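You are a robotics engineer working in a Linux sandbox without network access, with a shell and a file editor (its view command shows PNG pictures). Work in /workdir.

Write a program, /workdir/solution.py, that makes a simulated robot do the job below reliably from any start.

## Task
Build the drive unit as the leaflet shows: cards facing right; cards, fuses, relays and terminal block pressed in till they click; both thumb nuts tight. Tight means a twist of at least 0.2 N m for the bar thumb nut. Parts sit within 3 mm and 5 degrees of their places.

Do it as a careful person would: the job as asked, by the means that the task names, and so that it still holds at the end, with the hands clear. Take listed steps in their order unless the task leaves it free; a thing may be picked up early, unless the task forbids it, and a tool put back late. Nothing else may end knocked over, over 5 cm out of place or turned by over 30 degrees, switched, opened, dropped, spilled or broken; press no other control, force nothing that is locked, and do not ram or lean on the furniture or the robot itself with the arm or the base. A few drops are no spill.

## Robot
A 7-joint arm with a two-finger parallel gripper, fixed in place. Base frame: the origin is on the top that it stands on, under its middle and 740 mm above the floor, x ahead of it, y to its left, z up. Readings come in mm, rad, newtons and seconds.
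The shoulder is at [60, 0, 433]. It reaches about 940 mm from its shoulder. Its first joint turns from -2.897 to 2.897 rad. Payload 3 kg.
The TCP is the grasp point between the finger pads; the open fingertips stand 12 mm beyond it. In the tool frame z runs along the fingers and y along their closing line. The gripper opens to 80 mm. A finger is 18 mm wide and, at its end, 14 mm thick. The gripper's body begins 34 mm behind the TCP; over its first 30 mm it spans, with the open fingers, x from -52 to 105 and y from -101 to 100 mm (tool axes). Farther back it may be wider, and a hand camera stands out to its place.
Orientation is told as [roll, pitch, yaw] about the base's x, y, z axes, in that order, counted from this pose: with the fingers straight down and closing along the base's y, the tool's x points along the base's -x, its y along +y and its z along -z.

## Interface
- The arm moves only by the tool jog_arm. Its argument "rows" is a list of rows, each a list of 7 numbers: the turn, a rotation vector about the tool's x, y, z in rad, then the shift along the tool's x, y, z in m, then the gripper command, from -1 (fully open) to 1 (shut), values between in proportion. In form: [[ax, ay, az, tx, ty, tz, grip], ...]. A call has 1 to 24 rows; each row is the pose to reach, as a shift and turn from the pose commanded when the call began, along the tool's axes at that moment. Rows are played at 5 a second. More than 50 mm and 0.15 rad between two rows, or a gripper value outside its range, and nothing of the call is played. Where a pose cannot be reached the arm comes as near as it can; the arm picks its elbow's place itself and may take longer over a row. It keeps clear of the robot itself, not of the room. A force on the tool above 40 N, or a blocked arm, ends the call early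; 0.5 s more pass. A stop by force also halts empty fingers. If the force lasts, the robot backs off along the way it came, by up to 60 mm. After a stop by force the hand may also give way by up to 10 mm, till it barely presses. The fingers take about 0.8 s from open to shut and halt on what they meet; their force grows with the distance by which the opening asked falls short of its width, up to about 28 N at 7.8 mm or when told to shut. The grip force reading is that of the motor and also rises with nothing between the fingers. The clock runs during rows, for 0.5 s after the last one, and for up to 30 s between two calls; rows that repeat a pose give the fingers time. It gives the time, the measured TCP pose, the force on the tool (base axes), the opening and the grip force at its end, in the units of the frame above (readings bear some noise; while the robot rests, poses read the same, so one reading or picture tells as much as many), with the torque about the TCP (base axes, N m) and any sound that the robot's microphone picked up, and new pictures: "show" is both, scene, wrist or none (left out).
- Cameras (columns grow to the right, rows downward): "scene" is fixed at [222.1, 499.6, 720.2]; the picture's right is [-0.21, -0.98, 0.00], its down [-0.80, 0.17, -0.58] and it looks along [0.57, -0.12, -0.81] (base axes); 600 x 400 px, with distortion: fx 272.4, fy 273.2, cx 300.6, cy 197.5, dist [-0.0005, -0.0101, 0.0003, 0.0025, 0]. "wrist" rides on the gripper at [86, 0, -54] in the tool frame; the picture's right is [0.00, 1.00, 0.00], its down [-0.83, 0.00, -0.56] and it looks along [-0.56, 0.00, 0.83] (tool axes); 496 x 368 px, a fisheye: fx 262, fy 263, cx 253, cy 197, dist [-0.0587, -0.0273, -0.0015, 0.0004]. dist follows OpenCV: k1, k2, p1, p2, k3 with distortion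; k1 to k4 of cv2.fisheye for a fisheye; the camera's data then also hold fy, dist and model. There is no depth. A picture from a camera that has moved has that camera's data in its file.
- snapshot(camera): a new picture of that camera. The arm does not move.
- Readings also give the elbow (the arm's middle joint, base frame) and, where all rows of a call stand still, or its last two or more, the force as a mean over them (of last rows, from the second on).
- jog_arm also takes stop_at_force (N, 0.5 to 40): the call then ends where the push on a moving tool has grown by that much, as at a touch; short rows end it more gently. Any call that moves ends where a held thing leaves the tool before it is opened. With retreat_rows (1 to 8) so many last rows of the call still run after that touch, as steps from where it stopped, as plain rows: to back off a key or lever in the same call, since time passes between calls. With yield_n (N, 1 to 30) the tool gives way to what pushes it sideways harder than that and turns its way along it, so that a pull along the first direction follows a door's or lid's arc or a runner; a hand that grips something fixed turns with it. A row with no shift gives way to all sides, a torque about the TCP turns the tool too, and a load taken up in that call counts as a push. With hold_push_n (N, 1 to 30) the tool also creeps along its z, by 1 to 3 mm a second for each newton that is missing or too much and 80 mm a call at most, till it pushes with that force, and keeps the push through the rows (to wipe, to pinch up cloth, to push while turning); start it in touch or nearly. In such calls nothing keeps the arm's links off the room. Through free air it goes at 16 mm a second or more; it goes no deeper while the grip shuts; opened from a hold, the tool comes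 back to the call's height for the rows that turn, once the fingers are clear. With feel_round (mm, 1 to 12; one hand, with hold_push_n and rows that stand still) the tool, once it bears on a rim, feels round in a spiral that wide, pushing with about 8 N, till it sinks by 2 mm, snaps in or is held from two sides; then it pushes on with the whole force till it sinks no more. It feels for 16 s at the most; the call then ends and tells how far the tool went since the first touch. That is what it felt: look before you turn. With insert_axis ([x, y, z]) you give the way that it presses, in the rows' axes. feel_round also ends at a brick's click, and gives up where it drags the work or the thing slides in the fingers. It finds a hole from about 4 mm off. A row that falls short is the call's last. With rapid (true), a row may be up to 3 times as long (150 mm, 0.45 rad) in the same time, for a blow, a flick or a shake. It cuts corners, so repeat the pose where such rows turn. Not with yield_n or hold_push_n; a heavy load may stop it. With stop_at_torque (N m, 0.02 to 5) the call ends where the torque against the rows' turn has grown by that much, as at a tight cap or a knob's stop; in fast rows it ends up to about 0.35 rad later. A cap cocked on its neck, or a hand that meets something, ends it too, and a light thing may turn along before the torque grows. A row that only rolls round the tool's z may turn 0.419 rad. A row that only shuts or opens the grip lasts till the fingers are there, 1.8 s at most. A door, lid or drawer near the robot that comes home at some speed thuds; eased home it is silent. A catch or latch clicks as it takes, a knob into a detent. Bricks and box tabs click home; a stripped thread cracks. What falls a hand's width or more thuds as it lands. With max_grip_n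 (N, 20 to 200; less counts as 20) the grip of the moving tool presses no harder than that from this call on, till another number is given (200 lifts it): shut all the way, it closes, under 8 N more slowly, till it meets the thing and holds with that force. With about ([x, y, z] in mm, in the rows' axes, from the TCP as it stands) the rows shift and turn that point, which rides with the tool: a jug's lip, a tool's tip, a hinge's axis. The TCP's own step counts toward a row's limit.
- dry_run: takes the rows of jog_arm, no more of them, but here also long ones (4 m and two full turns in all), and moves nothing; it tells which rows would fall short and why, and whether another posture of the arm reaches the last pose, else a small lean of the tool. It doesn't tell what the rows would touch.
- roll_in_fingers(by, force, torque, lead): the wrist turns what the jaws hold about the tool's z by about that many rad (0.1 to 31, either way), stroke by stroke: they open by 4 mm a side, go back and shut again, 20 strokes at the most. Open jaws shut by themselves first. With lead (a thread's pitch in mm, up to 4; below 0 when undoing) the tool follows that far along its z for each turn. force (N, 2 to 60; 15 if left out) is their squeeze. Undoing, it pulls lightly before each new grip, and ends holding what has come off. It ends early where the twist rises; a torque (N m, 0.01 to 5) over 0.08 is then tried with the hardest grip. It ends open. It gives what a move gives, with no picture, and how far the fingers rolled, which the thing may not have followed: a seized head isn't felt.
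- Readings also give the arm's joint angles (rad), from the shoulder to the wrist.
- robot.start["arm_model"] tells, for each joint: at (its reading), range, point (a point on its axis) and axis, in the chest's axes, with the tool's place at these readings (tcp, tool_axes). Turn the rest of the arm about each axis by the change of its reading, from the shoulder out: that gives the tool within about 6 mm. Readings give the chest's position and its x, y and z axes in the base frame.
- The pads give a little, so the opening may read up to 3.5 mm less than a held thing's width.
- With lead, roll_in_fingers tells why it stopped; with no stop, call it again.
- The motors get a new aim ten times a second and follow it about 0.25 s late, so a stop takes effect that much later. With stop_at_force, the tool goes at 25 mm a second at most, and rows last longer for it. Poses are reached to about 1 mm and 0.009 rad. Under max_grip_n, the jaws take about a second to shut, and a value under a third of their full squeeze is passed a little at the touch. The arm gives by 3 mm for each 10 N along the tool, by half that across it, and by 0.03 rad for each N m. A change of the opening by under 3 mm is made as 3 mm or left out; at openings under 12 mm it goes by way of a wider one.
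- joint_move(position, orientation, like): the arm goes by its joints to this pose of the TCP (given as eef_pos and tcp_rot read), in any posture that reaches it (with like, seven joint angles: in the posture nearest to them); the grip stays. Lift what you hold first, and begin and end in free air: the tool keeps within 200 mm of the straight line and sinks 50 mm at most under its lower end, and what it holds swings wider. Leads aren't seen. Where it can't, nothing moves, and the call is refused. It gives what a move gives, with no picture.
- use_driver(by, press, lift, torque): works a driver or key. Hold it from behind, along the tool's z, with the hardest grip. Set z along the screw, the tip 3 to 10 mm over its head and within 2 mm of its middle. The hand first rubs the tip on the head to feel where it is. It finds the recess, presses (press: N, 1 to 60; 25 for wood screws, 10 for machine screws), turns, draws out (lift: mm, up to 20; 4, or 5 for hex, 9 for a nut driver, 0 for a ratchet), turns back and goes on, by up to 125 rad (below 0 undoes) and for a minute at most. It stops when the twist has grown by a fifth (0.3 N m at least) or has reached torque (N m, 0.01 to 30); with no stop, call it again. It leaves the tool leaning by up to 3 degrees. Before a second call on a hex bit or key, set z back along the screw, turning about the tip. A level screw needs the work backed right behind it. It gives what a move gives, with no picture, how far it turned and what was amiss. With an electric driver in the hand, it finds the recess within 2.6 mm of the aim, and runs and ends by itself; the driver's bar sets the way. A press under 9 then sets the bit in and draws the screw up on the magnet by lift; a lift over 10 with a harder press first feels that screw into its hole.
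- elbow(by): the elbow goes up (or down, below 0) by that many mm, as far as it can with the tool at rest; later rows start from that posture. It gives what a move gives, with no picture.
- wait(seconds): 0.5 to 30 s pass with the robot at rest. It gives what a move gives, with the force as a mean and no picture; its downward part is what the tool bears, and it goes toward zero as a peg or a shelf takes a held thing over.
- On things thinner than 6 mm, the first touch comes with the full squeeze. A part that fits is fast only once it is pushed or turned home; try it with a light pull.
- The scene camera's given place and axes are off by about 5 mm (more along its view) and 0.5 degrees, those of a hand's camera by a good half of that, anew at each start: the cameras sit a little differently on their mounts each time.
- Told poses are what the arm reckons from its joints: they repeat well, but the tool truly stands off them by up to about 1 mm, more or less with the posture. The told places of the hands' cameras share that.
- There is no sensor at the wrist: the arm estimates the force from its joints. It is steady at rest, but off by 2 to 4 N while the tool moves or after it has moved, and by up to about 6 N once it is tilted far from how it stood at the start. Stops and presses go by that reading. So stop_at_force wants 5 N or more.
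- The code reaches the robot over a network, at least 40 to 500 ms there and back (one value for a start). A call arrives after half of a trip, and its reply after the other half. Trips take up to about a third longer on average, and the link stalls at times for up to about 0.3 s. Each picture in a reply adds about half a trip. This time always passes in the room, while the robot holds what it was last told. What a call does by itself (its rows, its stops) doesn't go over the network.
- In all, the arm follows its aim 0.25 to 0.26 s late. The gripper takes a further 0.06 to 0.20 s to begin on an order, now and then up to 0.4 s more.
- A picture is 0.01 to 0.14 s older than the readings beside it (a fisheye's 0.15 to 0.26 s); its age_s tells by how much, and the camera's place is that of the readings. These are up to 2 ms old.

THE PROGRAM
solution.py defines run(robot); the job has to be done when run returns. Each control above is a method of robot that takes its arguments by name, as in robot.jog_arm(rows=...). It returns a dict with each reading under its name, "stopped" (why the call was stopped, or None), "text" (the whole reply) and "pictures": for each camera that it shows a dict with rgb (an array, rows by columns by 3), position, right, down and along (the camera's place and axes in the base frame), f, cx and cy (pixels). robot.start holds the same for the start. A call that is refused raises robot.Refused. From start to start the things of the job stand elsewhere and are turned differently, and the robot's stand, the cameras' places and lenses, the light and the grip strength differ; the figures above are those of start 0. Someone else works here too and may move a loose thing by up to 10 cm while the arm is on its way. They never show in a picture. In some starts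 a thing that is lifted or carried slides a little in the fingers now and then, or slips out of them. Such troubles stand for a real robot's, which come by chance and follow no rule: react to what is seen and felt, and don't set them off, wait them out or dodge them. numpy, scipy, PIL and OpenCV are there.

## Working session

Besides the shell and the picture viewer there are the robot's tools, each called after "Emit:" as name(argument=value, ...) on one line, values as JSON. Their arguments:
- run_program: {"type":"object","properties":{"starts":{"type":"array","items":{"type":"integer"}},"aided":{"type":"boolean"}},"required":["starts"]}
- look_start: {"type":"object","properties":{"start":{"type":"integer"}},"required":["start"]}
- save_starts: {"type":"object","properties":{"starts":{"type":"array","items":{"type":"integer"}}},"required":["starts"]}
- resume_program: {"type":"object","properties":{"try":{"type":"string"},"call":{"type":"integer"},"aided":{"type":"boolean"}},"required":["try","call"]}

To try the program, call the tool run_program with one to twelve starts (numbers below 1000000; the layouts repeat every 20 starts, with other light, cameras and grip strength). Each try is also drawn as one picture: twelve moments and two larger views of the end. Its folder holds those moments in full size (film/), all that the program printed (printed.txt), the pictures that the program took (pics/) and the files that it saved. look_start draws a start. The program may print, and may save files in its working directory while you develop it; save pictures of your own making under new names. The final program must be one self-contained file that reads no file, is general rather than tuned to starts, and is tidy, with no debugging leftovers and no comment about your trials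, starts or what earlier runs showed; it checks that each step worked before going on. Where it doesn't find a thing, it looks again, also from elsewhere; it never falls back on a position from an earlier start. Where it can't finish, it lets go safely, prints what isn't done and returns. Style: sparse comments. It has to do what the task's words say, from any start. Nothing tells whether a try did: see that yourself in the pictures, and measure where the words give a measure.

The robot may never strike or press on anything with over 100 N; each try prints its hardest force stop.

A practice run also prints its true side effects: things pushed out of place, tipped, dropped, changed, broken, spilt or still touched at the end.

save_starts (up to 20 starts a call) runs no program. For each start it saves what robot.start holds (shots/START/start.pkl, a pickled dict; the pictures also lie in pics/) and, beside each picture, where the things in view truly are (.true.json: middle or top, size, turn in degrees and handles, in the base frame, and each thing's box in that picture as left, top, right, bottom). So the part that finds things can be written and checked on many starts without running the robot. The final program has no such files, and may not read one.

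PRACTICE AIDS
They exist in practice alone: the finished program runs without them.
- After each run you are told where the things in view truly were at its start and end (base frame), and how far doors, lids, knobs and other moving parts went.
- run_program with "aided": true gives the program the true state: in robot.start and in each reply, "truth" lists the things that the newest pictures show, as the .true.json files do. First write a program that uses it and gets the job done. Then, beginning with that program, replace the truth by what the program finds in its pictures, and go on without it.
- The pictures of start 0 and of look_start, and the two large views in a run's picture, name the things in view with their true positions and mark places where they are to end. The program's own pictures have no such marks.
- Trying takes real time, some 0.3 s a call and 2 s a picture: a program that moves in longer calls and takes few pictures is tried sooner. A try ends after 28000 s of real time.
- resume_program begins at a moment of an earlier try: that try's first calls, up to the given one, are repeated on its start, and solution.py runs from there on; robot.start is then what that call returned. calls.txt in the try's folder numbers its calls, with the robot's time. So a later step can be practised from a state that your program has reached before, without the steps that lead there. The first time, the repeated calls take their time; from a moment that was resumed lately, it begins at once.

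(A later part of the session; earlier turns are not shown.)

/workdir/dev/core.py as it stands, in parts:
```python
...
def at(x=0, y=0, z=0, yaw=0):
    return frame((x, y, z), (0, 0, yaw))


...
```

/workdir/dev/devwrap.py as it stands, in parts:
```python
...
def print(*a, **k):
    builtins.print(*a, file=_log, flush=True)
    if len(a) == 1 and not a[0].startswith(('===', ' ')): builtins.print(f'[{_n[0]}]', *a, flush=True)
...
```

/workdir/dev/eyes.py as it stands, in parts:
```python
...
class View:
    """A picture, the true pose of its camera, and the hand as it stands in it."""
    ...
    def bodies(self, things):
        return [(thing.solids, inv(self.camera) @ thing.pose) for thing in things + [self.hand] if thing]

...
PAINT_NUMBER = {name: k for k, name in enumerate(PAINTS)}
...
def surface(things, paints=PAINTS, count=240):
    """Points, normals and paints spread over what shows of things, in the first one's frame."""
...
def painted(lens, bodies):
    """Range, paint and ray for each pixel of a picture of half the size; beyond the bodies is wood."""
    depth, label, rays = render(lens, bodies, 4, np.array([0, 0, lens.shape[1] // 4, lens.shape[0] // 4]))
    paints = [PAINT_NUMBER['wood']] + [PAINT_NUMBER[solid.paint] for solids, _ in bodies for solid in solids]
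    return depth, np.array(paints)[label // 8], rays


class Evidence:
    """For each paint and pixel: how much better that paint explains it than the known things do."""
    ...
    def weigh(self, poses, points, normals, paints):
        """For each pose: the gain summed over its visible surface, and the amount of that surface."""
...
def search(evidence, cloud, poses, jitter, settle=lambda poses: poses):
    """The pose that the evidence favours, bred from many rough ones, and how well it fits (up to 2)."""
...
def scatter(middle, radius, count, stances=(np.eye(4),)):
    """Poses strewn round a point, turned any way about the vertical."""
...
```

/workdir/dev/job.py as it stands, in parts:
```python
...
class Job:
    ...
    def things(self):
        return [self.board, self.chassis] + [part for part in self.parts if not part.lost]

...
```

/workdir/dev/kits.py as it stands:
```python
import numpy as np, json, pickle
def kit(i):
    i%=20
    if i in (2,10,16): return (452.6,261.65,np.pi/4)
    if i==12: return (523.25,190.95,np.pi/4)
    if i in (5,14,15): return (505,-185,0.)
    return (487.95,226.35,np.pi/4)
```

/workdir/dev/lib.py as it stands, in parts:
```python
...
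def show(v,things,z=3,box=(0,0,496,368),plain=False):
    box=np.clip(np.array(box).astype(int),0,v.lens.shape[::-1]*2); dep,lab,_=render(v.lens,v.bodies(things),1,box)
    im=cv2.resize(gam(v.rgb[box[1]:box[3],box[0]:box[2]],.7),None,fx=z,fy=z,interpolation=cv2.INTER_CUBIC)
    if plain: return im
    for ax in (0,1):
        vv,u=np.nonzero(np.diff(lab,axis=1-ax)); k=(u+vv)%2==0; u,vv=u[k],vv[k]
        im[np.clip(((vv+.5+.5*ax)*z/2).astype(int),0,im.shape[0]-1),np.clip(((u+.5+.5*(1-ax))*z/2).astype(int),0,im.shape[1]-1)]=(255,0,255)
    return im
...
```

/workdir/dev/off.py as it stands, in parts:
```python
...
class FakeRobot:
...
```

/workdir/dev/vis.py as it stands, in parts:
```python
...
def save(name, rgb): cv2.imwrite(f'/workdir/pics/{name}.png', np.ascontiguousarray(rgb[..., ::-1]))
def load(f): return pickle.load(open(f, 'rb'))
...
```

```bash
cd /workdir/dev; cat plan.py; sed -n 1,260p job.py
```

```text
# ---------------------------------------------------------------- room for the hand

TIGHT = 4


class Relief:
    """The heights of things seen from above, in cells of 1 mm along the kit board's axes."""
    GAPS = (1, 2, 4, 7, 12)

    def __init__(self, board, things):
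        self.to_cells = at(560, 380) @ inv(board.pose)
        self.heights = np.zeros((800, 1120), np.float32)
        shapes = [apply(self.to_cells @ thing.pose, solid.hull) for thing in things for solid in thing.solids]
        for points in sorted(shapes, key=lambda points: points[:, 2].max()):
            outline = cv2.convexHull(np.rint(points[:, :2] * 8).astype(np.int32))
            cv2.fillConvexPoly(self.heights, outline, float(points[:, 2].max()), shift=3)

    def widened(self):
        return [cv2.dilate(self.heights, np.ones((2 * gap - 1,) * 2)) for gap in self.GAPS]

    def cells(self, points):
        x, y, z = np.moveaxis(apply(self.to_cells, points), -1, 0)
        return (np.clip(y + .5, 0, 799).astype(int), np.clip(x + .5, 0, 1119).astype(int)), z

    def room(self, tool, opening):
        """The gap that the hand keeps when it comes down to this pose; negative if it hits something."""
        points = hand_points(round(opening))
        cells, z = self.cells(apply(tool, points))
        tips = points[:, 2] > -6
        if (z <= self.widened[0][cells] + 1 + tips / 2).any():
            return -1
        return next(gap for gap, heights in zip(self.GAPS[::-1], self.widened[::-1]) if (tips | (z > heights[cells] + gap)).all())

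    def opening(self, tool, width, play):
        """The width with as much of that play as there is room for."""
        return width + next((play for play in range(play, TIGHT, -1) if self.room(tool, width + play) > 0), TIGHT)

    def clearings(self, radius):
        """Points on the board, in its frame, with that much bare floor round them."""
        free = cv2.distanceTransform(np.uint8(abs(self.heights - FLOOR) < 3), cv2.DIST_L2, 3)
        points = np.mgrid[-325:340:20, -140:130:20, 0:1].reshape(3, -1).T
        return points[free[points[:, 1] + 380, points[:, 0] + 560] > radius]

    def settle(self, poses, hull):
        """Raises or lowers the poses till the hull's lowest points rest on what is under them."""
        cells, z = self.cells(hull @ poses[:, :3, :3].transpose(0, 2, 1) + poses[:, None, :3, 3])
        feet = z < z.min(1, keepdims=True) + 5
        ground = np.sort(np.where(feet, self.heights[cells], np.inf), 1)[np.arange(len(z)), feet.sum(1) // 2]
        poses[:, 2, 3] += ground - z.min(1)
        return poses

    def route(self, start, goal, points):
        """Tool poses that take the points up, over whatever stands or may have been put between, and down."""
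        way = between(start, goal, 24, .12)
        heights = []
        for pose in way:
            cells, z = self.cells(apply(pose, points))
            heights.append(pose[2, 3] + max((np.maximum(self.widened[-1][cells], 58) + 12 - z).max(), 0))
        count = np.arange(len(way))
        heights = (heights - 18 * abs(count - count[:, None])).max(1)
        heights = np.minimum(np.maximum.accumulate(heights), np.maximum.accumulate(heights[::-1])[::-1])
        return [raised(pose, height - pose[2, 3]) for pose, height in zip(way, heights)] + [goal]


def shell(x, y, z):
    """Points all over a box that may taper: x and y hold its bounds at the two ends in z."""
    sizes = [np.ptp(x), np.ptp(y), np.ptp(z)]
    unit = np.stack(np.meshgrid(*(np.linspace(0, 1, int(size / 4) + 2) for size in sizes)), -1).reshape(-1, 3)
    a, b, c = unit[((unit == 0) | (unit == 1)).any(1)].T

    def blend(ends, share):
        return ends[0] + (ends[1] - ends[0]) * share

    return np.c_[blend([blend(end, a) for end in x], c), blend([blend(end, b) for end in y], c), blend(z, c)]


@functools.lru_cache(None)
def hand_points(opening):
    half = opening / 2
    finger = np.vstack([shell([(-9, 9), (-10.5, 10.5)], [(half, half + 14), (half, half + 27)], (12, -20)),
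                        shell([(-10.5, 10.5)] * 2, [(half, half + 27)] * 2, (-20, -34))])
    return np.vstack([finger, finger * (1, -1, 1),
                      shell([(-16, 16), (-19, 19)], [(-96, 96), (-101, 101)], (-34, -39)),
                      shell([(-19, 19), (-24, 24)], [(-101, 101)] * 2, (-39, -62)),
                      shell([(-24, 24), (-32, 32)], [(-101, 101)] * 2, (-62, -100)),
                      shell([(-52, -24)] * 2, [(-17, 17)] * 2, (-44, -80)),
                      shell([(72, 105)] * 2, [(-24, 24)] * 2, (-47, -80)),
                      shell([(24, 72)] * 2, [(-14, 14)] * 2, (-66, -80)),
                      shell([(-45, 45)] * 2, [(-45, 45)] * 2, (-100, -200))])


@dataclass(eq=False)
class Grasp:
    pose: np.ndarray
    width: float


@functools.lru_cache(None)
def grasps(kind):
    """Ways to hold a part, as tool poses in its frame, and how awkward each is."""
    holds = [(at(z=kind.grip, yaw=np.radians(yaw)), width, rank * (len(kind.jaws) == 2))
             for rank, (yaw, width) in enumerate(kind.jaws)]
    if kind.rest == 'floor':  # by foot and top, for one that has fallen over
        height = round(max(solid.hi[2] for solid in kind.solids))
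        holds += [(frame((0, 0, height / 2), (side * np.pi / 2, 0, 0)), height, 0) for side in SIDES]
    pitches = [side * pitch for pitch in (5, 10, 15, 22, 30, 36, 41, 46, 55, 65, 78, 90, 105, 134) for side in SIDES] + [0]
    shorts = (0, 1.5, 3, 6)[:3 + (kind.bite > 7)]
    asides = (0,) if kind.round_about == 2 else (0, 7, -7)
    found = {}
    for (hold, width, rank), back, pitch, roll in itertools.product(holds, (0, 180), pitches, kind.rolls):
        turn = Rotation.from_euler('ZXY', (back, roll, pitch), degrees=True).as_rotvec()
        for short, aside in itertools.product(shorts, asides):
            pose = hold @ frame(turn=turn) @ DOWN @ at(x=aside, z=kind.bite - short - 12)
            points = apply(pose, hand_points(width + 6))
            underfoot = apply(pose, hand_points(width))[:, 2].min() < .8
            points = points[abs(points).max(1) < 110]
            if not any(((points > solid.lo - 2) & (points < solid.hi + 2)).all(1).any()
                       for solid in kind.solids if solid.axis is None):
                found[Grasp(pose, width)] = (abs(pitch) + abs(roll)) / 12 + short + 1.5 * abs(aside) + rank + 8 * underfoot
    return found


# ---------------------------------------------------------------- the job

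SHIFTED = (2, 2, 1, .004, .004, .015)
STANCES = [frame(turn=np.radians(turn)) for turn in ((0, 0, 0), (90, 0, 0), (-90, 0, 0), (0, 90, 0), (0, -90, 0), (180, 0, 0))]
EIGHTHS = np.arange(8) * np.pi / 4
NUDGES = [(0, 0), (.9, 0), (-.9, 0), (0, 0), (0, .9), (0, -.9), (0, 0), (1.6, 0), (-1.6, 0)]


class Job:
    def __init__(self, robot):
        self.arm = Arm(robot)
        self.lenses = {camera: Lens(picture) for camera, picture in robot.start['pictures'].items()}
        self.mount = np.eye(4)
        self.board = Thing('kit board', board_solids(), None, at())
        self.chassis = Thing('chassis', chassis_solids(), self.board, at())
        self.leaflet = Thing('leaflet', BEHIND_BOARD, self.board, at())
        self.parts = [Part(kind, self.board, home, seat) for kind, home, seat in LEAFLET]
        self.grasp = self.grip_doubt = None
        self.detour = False

    @property
    def things(self):
        return [self.board, self.chassis] + [part for part in self.parts if not part.lost]

    def others(self, thing):
        return [other for other in self.things if other is not thing]

    def relief(self, without=None):
        return Relief(self.board, self.others(without) + [self.leaflet])

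    def route(self, relief, start, goal, part=None, grasp=None):
        points = hand_points(round(self.arm.width))[::5]
        if part:
            points = np.vstack([points, apply(inv(grasp.pose), part.hull)])
        return relief.route(start, goal, points)

    def go(self, goal):
        held = next((part for part in self.parts if part.carrier is self.arm), None)
        self.arm.follow(self.route(self.relief(held), self.arm.pose, goal, held, self.grasp))

    # ------------------------------------------------------------ looking

    def look(self):
        picture = self.arm.stay(show='wrist')['pictures']['wrist']
        return View(picture, self.lenses['wrist'], self.mount, Thing('hand', hand_mask(self.arm.width), None, self.arm.pose))

    def confirm(self, part, view):
        """Refines a part's pose; False, with all as it was, if the picture does not show it there."""
        doubts = [Doubt(part, part.spread), Doubt(self.board, SHIFTED), Doubt(self.chassis, SHIFTED)]
        fit([view], self.things, doubts[:1], (4,))
        fit([view], self.things, doubts, (2, 1))
        outline = support(view, self.others(part), part)[0]
        near = np.linalg.norm(doubts[0].shift[:3]) < 2.5
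        if outline > .48 or near and Evidence(view, self.others(part)).likeness(part) > .3:
            return True
        for doubt in doubts:
            doubt.thing.local = doubt.expected
        return False

    def find_kit(self):
        cloud = surface(self.things, ('board', 'deck', 'yellow'))
        evidence = [Evidence(View(self.arm.reply['pictures']['scene'], self.lenses['scene']), [])]
        self.arm.shift((0, 0, max(340 - self.arm.pose[2, 3], 0)))
        for bearing in (None, 0, .8, -.8, 1.6, -1.6):
            if bearing is None:
                guess, _ = search(evidence, cloud, scatter((350, 0, 0), 600, 30000), (50, 50, 0, 0, 0, .3))
                bearing = np.arctan2(guess[1, 3], guess[0, 3])
            self.arm.follow([at(yaw=bearing) @ at(420, 0, 340) @ DOWN])
            view = self.look()
            evidence.append(Evidence(view, []))
            self.board.pose, _ = search(evidence, cloud, scatter((350, 0, 0), 600, 30000), (50, 50, 0, 0, 0, .3))
            fit([view], self.things, [Doubt(self.board, (20, 20, 2, .005, .005, .1))], (4, 4, 2))
            ahead = apply(inv(view.camera), self.chassis.pose[:3, 3])
            if ahead[2] > .7 * np.linalg.norm(ahead) and support(view, self.others(self.chassis), self.chassis)[0] > .55:
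                return
        raise Trouble('the kit was not found')

    def calibrate(self):
        """Finds how the wrist camera sits on the hand from views of the chassis from several sides."""
        sightings = []
        for x, y, yaw in ((0, -60, 90), (60, -10, 0), (0, 40, -90), (-100, 0, 0)):
            with contextlib.suppress(Trouble):
                self.go(self.chassis.pose @ at(x, y, 170, np.radians(yaw)) @ DOWN)
                view = self.look()
                self.chassis.local = at()
                H = fit([view], self.things, [Doubt(self.chassis, (8, 8, 5, .02, .02, .05))], (4, 2, 1))
                sightings.append((view.camera, self.chassis.pose, H))
        if len(sightings) < 3:
            raise Trouble('the chassis could not be looked at')
        level = levelled(self.board.pose)
        H = np.diag(np.array([3, 3, 3, .005, .005, .005, 20, 20, .3, .001, .001, .1]) ** -2)
        g = np.zeros(12)
        for camera, pose, information in sightings:
            J = np.c_[-adjoint(inv(pose) @ camera), np.eye(6)]
            weight = inv(inv(information) + np.diag(np.square([.3, .3, .3, .001, .001, .001])))
            H, g = H + J.T @ weight @ J, g + J.T @ weight @ twist_of(inv(level) @ pose)
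        mount, chassis = np.linalg.solve(H, g).reshape(2, 6)
        self.mount = moved(mount)
        self.board.pose, self.chassis.local = level @ moved(chassis), at()

    def lose(self, part):
        part.hand_to(self.board)
        part.lost, part.stuck = True, False

    def look_at(self, point, height, side):
        """A view from above a point, with the hand turned to that side (rad) as nearly as the arm can."""
        relief, bearing = self.relief(), np.arctan2(point[1], point[0] - 60)
        shifts = sorted(itertools.product((0, .8, -.8, 1.6, -1.6), (0, 50, -60, -120), (0, 70, -70, 140, -140)),
                        key=lambda shift: np.linalg.norm(np.multiply(shift, (90, 1, 1))))
        poses = [at(*point[:2], height, bearing + side + turn) @ at(x, y) @ DOWN for turn, x, y in shifts]
        poses = [pose for pose, margin in zip(poses, self.arm.postures(poses)[1])
                 if margin > .15 and relief.room(pose, self.arm.width) > 0]
        for pose in poses[:12]:
            if self.arm.can_follow(self.route(relief, self.arm.pose, pose)):
                self.go(pose)
                view = self.look()
                fit([view], self.things, [Doubt(self.board, SHIFTED), Doubt(self.chassis, SHIFTED)], (2,))
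                return view
        raise Trouble('there is no place to look from')

    def hunt(self, part):
        """Finds a lost part: looks round from high up, and closely at whatever has its colours."""
        self.lose(part)
        relief, last = Relief(self.board, self.things), part.centre
        evidence, passed = [], []

        def gather(point, height, side):
            evidence.append(Evidence(self.look_at(point, height, side), self.things + [self.leaflet]))

        for x, y, side in ((0, 0, 0), (0, 0, 1.5), (0, -90, -1.5), (130, 0, 0), (-130, 0, 0), (0, 70, 1.5)):
            with contextlib.suppress(Trouble):
                middle = last + self.board.pose[:3, :3] @ (x, y, 0)
                gather(middle, 230, side)
                rough, quality = sweep(evidence, relief, part, middle, 160, STANCES, passed)
                print('   hunt', quality, twist_of(inv(self.board.pose) @ rough))
                if quality > .2:
                    centre = apply(rough, part.middle)
                    gather(centre, 140, side - .7)
                    gather(centre, 140, side + .7)
                    if self.make_out(part, centre, evidence[-2:], relief):
                        return
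                    passed.append(centre)
        part.stuck = True
        raise Trouble('it was not found')

    def make_out(self, part, centre, evidence, relief):
        """Settles how a sighted part lies; False if no pose matches the pictures."""
        before, views = part.pose, [e.view for e in evidence]
        home, seat = self.board.pose @ part.home, self.chassis.pose @ part.seat
        resting = [sweep(evidence, relief, part, centre, 20, [stance])[0] for stance in STANCES]
        propped, _ = search(evidence, surface([part]), np.repeat(resting, 5, 0), (8, 8, 8, .5, .5, .5))
        pushed = at(*(apply(propped, part.middle) - apply(home, part.middle))[:2]) @ home
        trials = []
        for start in (home, pushed, seat, propped, *resting):
            part.pose = start
            if np.linalg.norm((part.centre - centre)[:2]) < 40:
                gap = apply(part.local, part.hull)[:, 2].min()
                flat = start is not propped and part.kind.rest != 'holder' and min(abs(gap), abs(gap - FLOOR)) < 1
                part.leaning = not (flat or start is home or start is pushed)
                for scales in ((4, 2), (2, 1)):
                    fit(views, self.things + [part], [Doubt(part, part.spread)], scales)
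                part.pose = max(part.twins(range(360)), key=lambda pose: nearness(pose, before) - 10 * abs(pose[2, 1]))
                gains = np.concatenate([e.covered(part) for e in evidence])
                trials.append((part.pose, part.leaning, gains.sum(), len(gains), .02 * nearness(part.pose, before) - .03 * part.leaning))
        if not trials:
            part.pose = before
            return False
        poses, leaning, gains, areas, odds = map(np.array, zip(*trials))
        colours = gains / max(areas[np.argmax(gains)], 20)
        outlines = np.mean([support(view, self.things, part, list(poses)) for view in views], 0)
        best = np.argmax(outlines + .3 * colours + odds)
        part.lost = min(outlines[best], .3 * colours[best]) < .1 or outlines[best] + .3 * colours[best] < .35
        part.pose, part.leaning = before if part.lost else poses[best], leaning[best]
        if not part.lost and np.linalg.norm(part.centre - apply(seat, part.middle)) < 3:
            part.carrier, part.local = self.chassis, part.seat
        print('   hunted', outlines, colours, best, part.lost, twist_of(inv(self.board.pose) @ poses[best]))
        return not part.lost

    def take_stock(self, part):
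        """Checks on the loose parts round this one; one of them may have been put in the hand's way."""
        for other in self.things[2:]:
            if other is not part and other.carrier is self.board and np.linalg.norm(other.centre - part.centre) < 170:
                if not self.confirm(other, self.look_at(other.centre, 120, 0)):
                    self.hunt(other)

    # ------------------------------------------------------------ taking

    def usable(self, relief, pose, choices, play):
        """Those of the grasps that have room and reach at this pose of the part, with their costs added to."""
        fitting = {}
        for grasp, cost in choices.items():
            tool = pose @ grasp.pose
            if tool[2, 2] < -.5 and relief.room(tool, grasp.width + TIGHT) > 0:
                fitting[grasp] = cost + 6 / max(relief.room(tool, grasp.width + play), .5)
        if not fitting:
            return {}
        margins = self.arm.postures([raised(pose @ grasp.pose, z) for grasp in fitting for z in (0, 55)])[1]
        return {grasp: fitting[grasp] + 12 * max(.3 - margin, 0)
                for grasp, margin in zip(fitting, margins.reshape(-1, 2).min(1)) if margin > 0}

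    def choose_grasp(self, part, relief, origin, target, choices):
        """The easiest of the grasps with which the part can be carried from the origin to the target, or None."""
        for grasp in sorted(choices, key=choices.get)[:20]:
            source = origin @ grasp.pose
            carry = self.route(relief, source, target @ grasp.pose, part, grasp)
            if self.arm.postures(carry)[1].min() > .02 and self.arm.can_follow(
                    self.route(relief, self.arm.pose, source)[::2] + [source] + carry):
                return grasp
        return None

    def pick(self, part, grasp):
        planned = part.pose
        opening = self.relief(part).opening(planned @ grasp.pose, grasp.width, 10)
        self.arm.jaws(opening)
        for height in (60, 22):
            goal = raised(part.pose @ grasp.pose, height)
            self.go(goal) if height > 30 else self.arm.gently(goal)
            part.lost = not self.confirm(part, self.look())
            if part.lost or part.distance(planned) > 8:
                raise Trouble('it is not where it was')
        goal = part.pose @ grasp.pose
        self.arm.settle(raised(goal, 22), 1.8)
        self.arm.gently(raised(goal, .3))
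        self.arm.settle(goal, .7)
        self.grasp = grasp
        self.arm.jaws(0)
        if not self.gripping():
            self.arm.jaws(opening)
            raise Trouble('the fingers did not close on it')
        part.hand_to(self.arm)
        part.local = moved(twist_of(part.local @ grasp.pose) * (1, 0, 1, 0, 1, 0)) @ inv(grasp.pose)
        self.expect_in_hand(part, part.leaning)
        self.arm.gently(raised(self.arm.pose, 20), 20)

    def gripping(self):
        return abs(self.arm.width + 1 - self.grasp.width) < 3

    def expect_in_hand(self, part, upset):
        along, slide = (1, 1.5) if upset else (1, .3) if part.kind is FUSE else (.3, .6)
        swing = .08 if upset else .04 if part.kind.rest == 'holder' else .01
        self.grip_doubt = Doubt(part, (along, 1.2, slide, .01, swing, .012), self.arm.pose)

    def track(self, part, base, view):
        """Refines where the base is and how the part sits in the fingers, in which it may have slid down."""
        doubt, expected = self.grip_doubt, self.grip_doubt.expected
        fit([view], self.things, [Doubt(base, SHIFTED), doubt], (4, 2, 1))
        steady = part.pose
        part.local = at(y=(part.local - expected)[1, 3]) @ expected
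        slid = [raised(part.pose, -slide) for slide in np.arange(0, 15, 1.2)]
        best = np.argmax(support(view, self.others(part), part, slid))
        if best:
            part.pose = slid[best]
            doubt.expected = part.local
            fit([view], self.things, [Doubt(base, SHIFTED), doubt], (2, 1))
            before, after = support(view, self.others(part), part, [steady, part.pose])
            if after > max(before + .02, .1):
                return
        part.pose, doubt.expected = steady, expected
```

```bash
cd /workdir/dev; sed -n 261,530p job.py
```

```text
    # ------------------------------------------------------------ placing

    def align(self, part, base, place, entry):
        """Brings the held part to just over its place, by what the camera sees of both."""
        heights = apply(place, part.hull)[:, 2]
        feet = part.hull[heights < heights.min() + 1]

        def over(height):
            return base.pose @ raised(place, height) @ inv(part.local)

        self.go(over(entry + 50))
        self.arm.gently(over(entry + 14))
        for attempt in range(5):
            aimed = over(entry + 3)
            self.track(part, base, self.look())
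            held = apply(part.local, feet)
            self.arm.settle(over(entry + 3), .5 if attempt else 1.8, held)
            if attempt and abs(apply(over(entry + 3), held) - apply(aimed, held))[:, :2].max() < .8:
                return

    def lower(self, part, base, place, entry, catch=0):
        """Lowers the held part in short steps till it clicks or bears on something; returns the height left."""
        def left():
            return (inv(base.pose) @ part.pose - place)[2, 3]

        up, rest = base.pose[:3, 2], self.arm.push
        for _ in range(70):
            height, load = left(), self.arm.push - rest
            limit = 9 if not catch else 12 if self.arm.clicked or height > 9 else catch if height > 2.5 else 28
            if load > limit or height < -16:
                self.arm.shift(max(load - 2, 0) * .3 * up)
                came_free = left() < height - 1.5
                if came_free and height > 0 and not self.arm.clicked:
                    continue
                break
            step = 1.5 if load > 8 else 2 if height > entry - 3 else np.clip(height / 3, 2, 7)
            aim = self.arm.toward(base.pose @ raised(place, height) @ inv(part.local)) if load < 5 else self.arm.pose
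            self.arm.follow([frame(-step * up) @ aim])
        return height

    def let_go(self, part, base, place):
        self.arm.jaws(self.relief(part).opening(base.pose @ place @ inv(part.local), self.grasp.width, 6))
        part.carrier, part.local, part.leaning = base, place, place[2, 2] < .9
        self.arm.gently(raised(self.arm.pose, 25), 15)

    def set_down(self, part, spot, anyhow=False):
        self.align(part, self.board, spot, 14 if part.kind.rest == 'holder' and spot[2, 2] > .9 else 4)
        if self.lower(part, self.board, spot, 14) > 4 and not anyhow:
            self.expect_in_hand(part, True)
            raise Trouble('it did not go down')
        self.let_go(part, self.board, spot)

    def insert(self, part):
        kind = part.kind
        sideways = (inv(part.local)[:3, :2] @ NUDGES[part.blocked % len(NUDGES)])[:2]
        place = part.seat @ at(*sideways)
        self.arm.clicked = False
        self.align(part, self.chassis, place, kind.entry)
        height = self.lower(part, self.chassis, place, kind.entry, kind.catch)
        if not self.arm.clicked and height > (2.5 if kind.catch else kind.entry - 3):
            part.blocked += 1
            self.expect_in_hand(part, True)
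            raise Trouble('it did not go in')
        if kind is NUT:
            return self.let_go(part, self.chassis, raised(part.seat, height))
        self.let_go(part, self.chassis, part.seat)
        if not self.arm.clicked and (kind.catch or height > 2):
            self.press(part)
        elif not self.arm.clicked:
            self.check_seat(part)

    def check_seat(self, part):
        view = self.look()
        fit([view], self.things, [Doubt(self.chassis, SHIFTED)], (2, 1))
        seated, *proud = support(view, self.others(part), part, [raised(part.pose, z) for z in (0, 7, 11, 15)])
        if seated < max(*proud, .07):
            self.lose(part)
            raise Trouble('it does not sit in its place')

    def press(self, part):
        """Pushes a part that stands in its socket home with the shut fingers, and feels how deep it is."""
        relief, top = self.relief(part), part.pose @ at(z=part.hull[:, 2].max() + 12)
        poses = [top @ at(yaw=yaw) @ DOWN for yaw in EIGHTHS]
        margins = self.arm.postures(poses)[1]
        goal = poses[np.argmax([min(relief.room(pose, 0), 4) + 10 * min(margin, .2) for pose, margin in zip(poses, margins)])]
        self.go(raised(goal, part.kind.entry + 25))
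        self.arm.jaws(0)
        self.arm.settle(raised(goal, part.kind.entry + 6), 1)
        probe = Thing('top', part.solids, self.arm, inv(goal) @ part.pose)
        height = self.lower(probe, self.chassis, part.seat, part.kind.entry, max(part.kind.catch, 15))
        if not self.arm.clicked and abs(height) > 2:
            part.local, part.leaning = part.seat @ at(z=max(height, 0)), True
            part.hand_to(self.board)
            part.blocked += 1
            raise Trouble('it did not go home')
        self.arm.gently(raised(self.arm.pose, 25), 15)

    def run_down(self, angle):
        """Spins a nut down its stud in strokes that the last joint can make alone; ends open above it."""
        arm = self.arm
        for _ in range(14):
            reply = arm.call('roll_in_fingers', by=max(min(angle, 1.7 - arm.wrist), .2), force=25, torque=.25, lead=1)
            angle -= reply['fingers rolled']
            arm.opening = arm.width
            arm.jaws(max(arm.width, 38))
            if reply['stopped'] or angle < .5:
                break
            arm.roll(-3.1 - arm.wrist)
        arm.shift((0, 0, 22))

    def tighten(self, nut):
        """Runs the nut down, then turns it on with the hardest grip and measures the twist that it takes."""
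        arm = self.arm
        arm.jaws(38)
        self.go(at(*nut.centre[:2], nut.centre[2] + 35, np.arctan2(nut.centre[1], nut.centre[0] - 60)) @ DOWN)
        arm.straighten()
        for _ in range(5):
            arm.roll(-1 - arm.wrist)
            idle = np.mean([arm.roll(.07) for _ in range(4)])
            fit([self.look()], self.things, [Doubt(self.chassis, SHIFTED), Doubt(nut, (.5, .5, 3, .005, .005, .01))], (4, 2, 1))
            goal = at(*nut.pose[:3, 3], unfolded(arm.pose)[6]) @ at(z=18.5) @ DOWN
            arm.settle(raised(goal, 22), 1.8)
            arm.gently(goal)
            arm.settle(goal, .7)
            arm.jaws(0)
            if not self.gripping():
                self.lose(nut)
                raise Trouble('it is not on its stud')
            gap, twists = (nut.local - nut.seat)[2, 3], [0]
            while gap < 2 and len(twists) <= 12 and max(twists) < .5:
                twists.append(arm.roll(.07) - idle)
            print('   twists', idle, np.round(twists, 2), nut.local[:3, 3] - nut.seat[:3, 3])
            if max(twists) > .27:
                return self.let_go(nut, self.chassis, nut.seat)
            self.run_down(12 + 2 * np.pi * max(gap, 0))
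            nut.local = nut.seat
        raise Trouble('it did not come tight')

    def beds(self, part, stances):
        """Poses of the part on bare stretches of the board, those near it and in easy reach first."""
        points = self.relief(part).clearings(np.linalg.norm(np.ptp(part.hull, axis=0)) / 2 + 15)
        world = apply(self.board.pose, points)
        effort = abs(np.linalg.norm(world, axis=1) - 550) + .7 * np.linalg.norm(world - part.centre, axis=1)
        spots = [at(*point, yaw) @ stance @ frame(-part.middle)
                 for point in points[np.argsort(effort)[:5]] for stance in stances for yaw in EIGHTHS]
        return [raised(spot, FLOOR - apply(spot, part.hull)[:, 2].min()) for spot in spots]

    def stands(self, part):
        """Poses on the board in which the part can be left upright."""
        if part.kind.rest == 'floor':
            return self.beds(part, STANCES[:1])
        loose = [other.centre for other in self.things[2:] if other is not part and other.carrier is self.board]
        return [at(*peer.home[:3, 3], yaw) for yaw in (0, np.pi) for peer in self.parts if peer.kind.rest == part.kind.rest
                and all(np.linalg.norm((centre - apply(self.board.pose, peer.home[:3, 3]))[:2]) > 45 for centre in loose)]

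    def fetch(self, part):
        """Gets the part into the hand in a grasp that suits its seat, or else moves it a step nearer to that."""
        relief, seat, every = self.relief(part), self.chassis.pose @ part.seat, grasps(part.kind)
        wanted = self.usable(relief, seat, every, 6)
        for origin in part.twins(FUSE.rolls if part.kind is FUSE else ALL_ROUND):
            grasp = self.choose_grasp(part, relief, origin, seat, self.usable(relief, origin, wanted, 10))
            if grasp:
                part.pose, self.detour = origin, False
                return self.pick(part, grasp)
        first = self.usable(relief, part.pose, every, 10)
        for spots in (self.stands(part), self.beds(part, STANCES[:5])) if first else ():
            onward = {}
            for spot in spots:
                place = self.board.pose @ spot
                if self.usable(relief, place, wanted, 10):
                    choices = self.usable(relief, place, every, 6)
                    shared = {grasp: cost + choices[grasp] for grasp, cost in first.items() if grasp in choices}
                    grasp = self.choose_grasp(part, relief, part.pose, place, shared)
                    if grasp:
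                        self.detour = True
                        self.pick(part, grasp)
                        return self.set_down(part, spot)
                    onward.update(choices)
            wanted = {**wanted, **onward}
        part.stuck = True
        raise Trouble('there is no way to take it')

    def put_back(self, part, anyhow=False):
        relief, held = self.relief(part), {Grasp(inv(part.local), self.grasp.width): 0}
        for spot in self.stands(part) + self.beds(part, STANCES):
            if self.usable(relief, self.board.pose @ spot, held, 6):
                return self.set_down(part, spot, anyhow)
        raise Trouble('there is no place to put it down')

    def recover(self, part):
        """Gets the hand clear after trouble, with the part if it is still held."""
        self.arm.stay()
        if part.carrier is self.arm and not self.gripping():
            self.lose(part)
        if part.carrier is not self.arm and self.arm.opening == 0:
            self.arm.jaws(self.arm.width + 8)
        self.arm.gently(raised(self.arm.pose, np.clip(170 - self.arm.pose[2, 3], 0, 50)), 20)

    def advance(self, part):
        """Takes a part on from wherever it is; True once it is fitted."""
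        if part.carrier is self.arm and (self.detour or part.blocked in (3, 6, 9)):
            self.put_back(part)
        if part.lost or part.stuck:
            self.hunt(part)
        if part.carrier is self.board:
            self.fetch(part)
        if part.carrier is self.board:
            return False
        if part.carrier is self.arm:
            self.insert(part)
        elif part.kind is not NUT:
            self.press(part)
        if part.kind is NUT:
            self.tighten(part)
        return True

    def install(self, part):
        """Fits a part, mending what goes wrong on the way; False if it has to be left."""
        patience, fitted = 10, False
        while patience > 0 and not fitted:
            patience -= 1
            try:
                fitted = self.advance(part)
            except Trouble as trouble:
                print(f'{part.name}: {trouble}')
                with contextlib.suppress(Trouble):
                    self.recover(part)
                    if part.carrier is self.board and not (part.lost or part.stuck):
                        self.take_stock(part)
                patience -= 4 * part.stuck
        for anyhow in (False, False, True):
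            if part.carrier is self.arm:
                with contextlib.suppress(Trouble):
                    self.put_back(part, anyhow)
                with contextlib.suppress(Trouble):
                    self.recover(part)
        with contextlib.suppress(Trouble):
            self.withdraw()
        return fitted

    def withdraw(self):
        self.board.local, self.chassis.local = levelled(self.board.local), levelled(self.chassis.local)
        self.go(self.chassis.pose @ at(0, -20, 190) @ DOWN)
        self.arm.straighten()


def run(robot):
    job = Job(robot)
    left = list(job.parts)
    try:
        job.find_kit()
        job.calibrate()
        *inside, bar, left_nut, right_nut = job.parts
        for stage in (inside, [bar], [left_nut, right_nut]):
            for part in stage * 2:
                if part in left and job.install(part):
                    left.remove(part)
            if any(part in left for part in stage):
                raise Trouble('a part could not be fitted')
        print('The drive unit is built.')
    except Trouble as trouble:
        print(f'Stopped, as {trouble}. Not fitted: {", ".join(part.name for part in left)}.')
```

```bash
cd /workdir/runs/026_start72; ls; cat calls.txt | cut -c1-250 | head -20; cat log.txt | cut -c1-400 | head -40; cat /workdir/dev/x6.py; cat /workdir/dev/build.py
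```

```text
calls.txt
film
film.png
log.txt
pics
printed.txt
solution.py
start.pkl
states.pkl
v0003.pkl
v0005.pkl
v0007.pkl
1 2.1 s jog_arm
2 7.0 s jog_arm
3 7.9 s jog_arm
4 13.7 s jog_arm
5 14.6 s jog_arm
6 21.1 s jog_arm
7 22.1 s jog_arm
8 29.3 s jog_arm
1 2s find_kit 1 tcp [485.6 213.8 345.8] F [0. 0. 0.] w 80.1 
2 7s find_kit 15 tcp [ 280.8 -312.   339.8] F [ 1.5 -0.3  0.9] w 80.1 
3 8s look.look 1 tcp [ 281.3 -311.7  339.9] F [ 0.8 -0.6  0.9] w 80.1 
   fit kit board [ 6.7 33.9 -0.8 -2.1 -2.6 35.3] 4.4s
4 14s find_kit 9 tcp [-347.4   37.6  342. ] F [ 0.2 -0.6 -0. ] w 80.1 
5 15s look.look 1 tcp [-346.9   38.   342. ] F [-0.1 -0.9 -0. ] w 80.1 
   fit kit board [-11.2  37.7  -0.8  -2.   -3.3 197.2] 3.9s
6 21s find_kit 9 tcp [-395.3 -251.   341.5] F [-1.6  2.2 -0.1] w 80.1 
7 22s look.look 1 tcp [-395.6 -250.7  341.4] F [-0.9  1.   1.2] w 80.1 
   fit kit board [ 7.6 12.   0.2 -0.3 -0.2 61.8] 0.9s
8 29s find_kit 16 tcp [-241.2  -20.8  340.3] F [-0.6  0.1 -1.8] w 80.1 out of reach, approached as far as the arm can: row 8 (row 8: the arm would meet the robot's body; short by 13.0 mm and 0.035 rad)
Stopped, as a pose was out of reach. Not fitted: fuse, fuse, relay, relay, terminal block, capacitor, fan, processor card, axis card, axis card, axis card, axis card, axis card, clamp bar, thumb nut, thumb nut.
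END real 69s cpu 14s

# drop each listed part once at a row of its carry
_align, _inst2 = Job.align, Job.install
_done = set()
def align(j, part, base, place, entry):
    k = j.parts.index(part); a = j.arm
    if k in DROPS and k not in _done:
        _done.add(k)
        way = j.route(j.relief(part), a.pose, base.pose @ place @ at(z=entry + 50) @ inv(part.local), part, j.grasp)
        way = [pose for p, q in zip([a.pose] + way, way) for pose in between(p, q, 40, .125)[1:]]
        n = DROPS[k] if DROPS[k] >= 1 else int(DROPS[k] * len(way)); n = min(n, len(way) - 1)
        if n > 20: a.follow(way[:n - 20]); way = way[n - 20:]; n = 20
        rows = a.rows(way[:n + 2])
        for r in rows[n:]: r[6] = 1 - (j.grasp.width + 8) / 40
        a.call('jog_arm', rows=rows); a.stay(); print(f'DROP {k} {part.name} at row {n} of {len(way)}')
        raise Trouble('it slipped out of the fingers')
    return _align(j, part, base, place, entry)
def install2(j, part):
    r = _inst2(j, part); k = j.parts.index(part)
    if not r and k not in _failed: _failed.add(k); return False
    return True
_failed = set()
Job.align, Job.install = align, install2
_run2 = run
def run(robot):
    global DROPS
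    import zlib
    r = np.random.default_rng(zlib.crc32(robot.start['pictures']['scene']['rgb'].tobytes()))
    DROPS = {int(k): r.uniform(.05, .6) for k in r.choice(16, 8, replace=False)}
    _run2(robot)
import sys,os
D=os.path.dirname(os.path.abspath(__file__))
a=dict(x.split('=') for x in sys.argv[1:] if '=' in x)
s=''.join(open(f'{D}/{f}.py').read() for f in ('core','model','eyes','arm','plan','job'))
s=''.join(l for l in s.splitlines(True) if 'compare.last' not in l)
if 'final' not in sys.argv:
    s+=f"\n\nONLY = {a.get('only','None')}\nRESUME = {(('/workdir/runs/'+a['resume'].split(':')[0], int(a['resume'].split(':')[1])) if 'resume' in a else None)!r}\n"+open(f'{D}/devwrap.py').read()
    if 'extra' in a: s+=open(f"{D}/{a['extra']}").read()
compile(s,'solution.py','exec'); open(f'{D}/../solution.py','w').write(s); print(len(s.splitlines()),'lines')
```

```bash
cd /workdir/dev; cat lib.py | head -60; cat off.py; cat b8.py; ls /workdir/runs/026_start72/pics; ls /workdir/shots | tr '\n' ' '
```

```text
import os,pickle,time
D=os.path.dirname(os.path.abspath(__file__))
from scipy.linalg import block_diag
for f in ('core','model','eyes','arm','plan','job'):
    if os.path.exists(f'{D}/{f}.py'): exec(compile(open(f'{D}/{f}.py').read(),f'{f}.py','exec'))
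from vis import load,save,gam
from kits import kit
np.set_printoptions(suppress=True,precision=2,linewidth=200); U=np.array([1,1,1,1e3,1e3,1e3])
def toolpose(r):
    T=frame(r['eef_pos']); T[:3,:3]=Rotation.from_euler('xyz',r['tcp_rot']).as_matrix()@DOWN[:3,:3]; return T
def world(i):
    x,y,a=kit(i); b=Thing('board',board_solids(),None,at(x,y,0,a)); c=Thing('chassis',chassis_solids(),b,at()); return [b,c]+[Part(k,b,h,s) for k,h,s in LEAFLET]
L0={}
def view(f,mount=np.eye(4)):
    d=load(f); l=L0.setdefault(d['pic']['f'],Lens(d['pic'])); return View(d['pic'],l,mount,Thing('hand',hand_mask(d['r']['grip_width']),None,toolpose(d['r'])))
def show(v,things,z=3,box=(0,0,496,368),plain=False):
    box=np.clip(np.array(box).astype(int),0,v.lens.shape[::-1]*2); dep,lab,_=render(v.lens,v.bodies(things),1,box)
    im=cv2.resize(gam(v.rgb[box[1]:box[3],box[0]:box[2]],.7),None,fx=z,fy=z,interpolation=cv2.INTER_CUBIC)
    if plain: return im
    for ax in (0,1):
        vv,u=np.nonzero(np.diff(lab,axis=1-ax)); k=(u+vv)%2==0; u,vv=u[k],vv[k]
        im[np.clip(((vv+.5+.5*ax)*z/2).astype(int),0,im.shape[0]-1),np.clip(((u+.5+.5*(1-ax))*z/2).astype(int),0,im.shape[1]-1)]=(255,0,255)
    return im
def rec(f):
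    """view and things as the run believed them when the picture was taken"""
    d=load(f); st=d['state']; v=view(f,st['mount']); T=world(0)
    for t,(c,l) in zip(T,st['things']): t.carrier,t.local=(v.hand if c=='arm' else None if c is None else T[c]),l
    return v,T
def around(v,p,w=80,h=80):
    c=v.lens.project(apply(inv(v.camera)@p.pose,p.hull.mean(0))); c=np.clip(c,(w,h),(496-w,368-h)); return np.r_[c-(w,h),c+(w,h)].round()
from lib import *
class FakeRobot:
    Refused=RuntimeError
    def __init__(s,start): s.start=start
def job_at(run,n):
    """a Job with the beliefs of a run after call n; nothing moves"""
    j=Job(FakeRobot(pickle.load(open(f'/workdir/runs/{run}/start.pkl','rb'))))
    f=open(f'/workdir/runs/{run}/states.pkl','rb')
    with contextlib.suppress(EOFError):
        while True:
            st=pickle.load(f)
            if st['n']>n: break
    j.mount=st['mount']
    for t,(c,l) in zip(j.things,st['things']): t.carrier,t.local=(None if c is None else j.arm if c=='arm' else j.things[c]),l
    for p,fl in zip(j.parts,st['flags']): p.lost,p.leaning,p.blocked=fl
    j.arm.jaws=lambda o:None; j.arm.can_follow=lambda w:True
    return j
"""find_kit on recorded starts"""
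from off import *
import glob,lib,sys
from multiprocessing import Pool
def one(run):
    st=pickle.load(open(run+'/start.pkl','rb')); j=Job(FakeRobot(st)); fs=sorted(glob.glob(run+'/v*.pkl'))
    true=rec(fs[2])[1][0].pose
    cloud=surface(j.things,('board','deck','yellow')); e=[Evidence(View(st['pictures']['scene'],j.lenses['scene']),[])]
    g,q=search(e,cloud,scatter((350,0,0),600,30000),(50,50,0,0,0,.3)); v=view(fs[0]); e.append(Evidence(v,[]))
    j.board.pose,q2=search(e,cloud,scatter((350,0,0),600,30000),(50,50,0,0,0,.3)); a=j.board.distance(true)
    fit([v],j.things,[Doubt(j.board,(20,20,2,.005,.005,.1))],(4,4,2)); gain,shown=e[-1].weigh(j.board.pose[None],*surface([j.board,j.chassis]))
    d=j.board.distance(true); s=support(v,j.others(j.chassis),j.chassis)[0]
    j.board.pose=true@at(0,-24,0,np.pi); fit([v],j.things,[Doubt(j.board,(20,20,2,.005,.005,.1))],(4,4,2)); s2=support(v,j.others(j.chassis),j.chassis)[0]
    return np.linalg.norm((g-true)[:2,3]),a,d,(gain/shown)[0],s,s2
runs=[r for r in sorted(glob.glob('../runs/02[012]*')+glob.glob('../runs/019*')) if len(glob.glob(r+'/v*.pkl'))>3]
for lib.ROUGH in eval(sys.argv[1]):
    with Pool(2) as P: R=np.array(P.map(one,runs))
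    print(lib.ROUGH,len(R),'scene',np.sort(R[:,0])[-4:].round(),'both',np.sort(R[:,1])[-3:].round(),'fit',R[:,2].max().round(1),'q',np.sort(R[:,3])[:3],'support',np.sort(R[:,4])[:3],'wrong',R[:,5].max().round(2))
000_scene.json
000_scene.png
000_wrist.json
000_wrist.png
004_wrist.json
004_wrist.png
007_wrist.json
007_wrist.png
010_wrist.json
010_wrist.png
0 1 10 11 12 13 14 15 16 17 18 19 2 3 4 5 6 7 8 9 
```

```bash
cd /workdir/dev; export OMP_NUM_THREADS=1 OPENBLAS_NUM_THREADS=1; cat > b10.py <<'E'
"""scene-only kit search on all recorded starts"""
from off import *
import glob,sys,re
from multiprocessing import Pool
def one(a):
    f,n=a; st=pickle.load(open(f,'rb')); j=Job(FakeRobot(st)); x,y,yaw=kit(n%20); true=at(x,y,0,yaw)
    cloud=surface(j.things,('board','deck','yellow')); e=[Evidence(View(st['pictures']['scene'],j.lenses['scene']),[])]
    g,q=search(e,cloud,scatter((350,0,0),600,30000),(50,50,0,0,0,.3))
    G=e[0].weigh(np.array([g,true]),*cloud)
    return n,np.linalg.norm((g-true)[:2,3]),q,*G[0],*G[1]
S={}
for f in sorted(glob.glob('../runs/*/start.pkl')):
    n=int(re.search(r'start(\d+)/',f)[1]); st=pickle.load(open(f,'rb'))
    if st['time']==0 and 'scene' in st['pictures']: S[n]=f
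for n in range(20): S[n]=f'../shots/{n}/start.pkl'
with Pool(2) as P: R=np.array(P.map(one,[(f,n) for n,f in S.items()]))
print(len(R)); print(R[np.argsort(-R[:,1])][:8]); print(R[np.argsort(R[:,4])][:8])
E
time python3 b10.py; python3 -c "
from lib import *
from PIL import Image
a=np.array(Image.open('/workdir/runs/026_start72/pics/000_scene.png'))[...,:3]; b=np.array(Image.open('/workdir/shots/12/pics/000_scene.png'))[...,:3] if os.path.exists('/workdir/shots/12/pics/000_scene.png') else a
save('q8',np.hstack([a,b]))"
```

```text
43
[[ 28.   783.78   0.92  55.32  28.39  60.43 118.46]
 [  6.   732.72   1.82  49.9   40.95  27.42  99.21]
 [  4.   637.42   0.6   41.14  34.24  68.37 103.64]
 [101.   608.37   0.74  71.87  76.17  96.83 103.72]
 [ 18.   541.79   0.66  49.4   42.06  74.49 103.81]
 [ 15.   534.82   0.7   66.89  27.22  95.86 115.44]
 [ 72.   521.19   1.34  31.75  -4.19  23.62 115.24]
 [  0.   513.78   1.64  37.37   6.99  22.72 118.43]]
[[ 16.    50.96   0.33  33.89 -21.8  102.34  98.74]
 [ 62.    45.3    0.45  47.28 -16.05 104.32 102.16]
 [ 23.    20.42   0.65  77.44  -8.88 119.56 118.51]
 [ 72.   521.19   1.34  31.75  -4.19  23.62 115.24]
 [  0.   513.78   1.64  37.37   6.99  22.72 118.43]
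 [103.    12.42   0.72  84.83  15.56 118.56 118.44]
 [  9.    40.1    0.63  66.21  16.65 105.88 103.77]
 [ 13.   364.72   1.84  42.07  24.8   22.86 109.49]]
real	0m52.624s
user	1m25.412s
sys	0m4.741s
```

View /workdir/pics/q8.png

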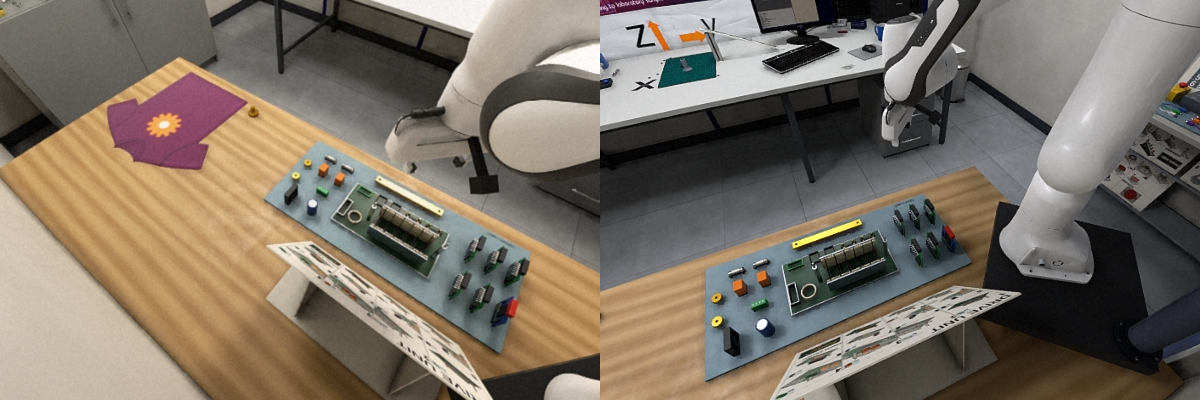

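```bash
cd /workdir/dev; export OMP_NUM_THREADS=1 OPENBLAS_NUM_THREADS=1; cat > q45.py <<'E'
from off import *
import glob,sys
out=[]
for f,n in (('../runs/026_start72/start.pkl',72),('../shots/0/start.pkl',0),(glob.glob('../runs/*start62/start.pkl')[0],62),('../shots/16/start.pkl',16)):
    st=pickle.load(open(f,'rb')); j=Job(FakeRobot(st)); x,y,yaw=kit(n%20); j.board.pose=at(x,y,0,yaw)
    v=View(st['pictures']['scene'],j.lenses['scene']); e=Evidence(v,[])
    im=show(v,j.things[:2],1,(0,0,600,400))
    g=e.gain[PAINT_NUMBER['board']]; g=cv2.resize(np.uint8((g+2)*63),(600,400),interpolation=cv2.INTER_NEAREST)
    out.append(np.hstack([im,np.dstack([g]*3)]))
    d,p,_=painted(v.lens,v.bodies(j.things)); small=cv2.resize(v.rgb,d.shape[::-1],interpolation=cv2.INTER_AREA)
    print(n,[ (k,np.median(small[p==PAINT_NUMBER[k]],0), e.gain[PAINT_NUMBER[k]][p==PAINT_NUMBER[k]].mean().round(2)) for k in ('board','deck','yellow')])
save('q8',cv2.resize(np.vstack(out),None,fx=.8,fy=.8,interpolation=cv2.INTER_AREA))
E
python3 q45.py
```

```text
72 [('board', array([129., 142., 140.]), np.float32(1.43)), ('deck', array([68. , 76.5, 60.5]), np.float32(-0.07)), ('yellow', array([200.5, 189. , 148. ]), np.float32(-1.75))]
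0 [('board', array([120., 132., 131.]), np.float32(1.39)), ('deck', array([61. , 70. , 55.5]), np.float32(0.11)), ('yellow', array([156. , 153.5, 114. ]), np.float32(-1.68))]
62 [('board', array([106., 110.,  99.]), np.float32(0.87)), ('deck', array([32., 48., 30.]), np.float32(0.28)), ('yellow', array([131., 105.,  30.]), np.float32(-0.34))]
16 [('board', array([94., 98., 91.]), np.float32(1.06)), ('deck', array([27., 38., 25.]), np.float32(0.24)), ('yellow', array([144., 115.,  47.]), np.float32(-0.62))]
```

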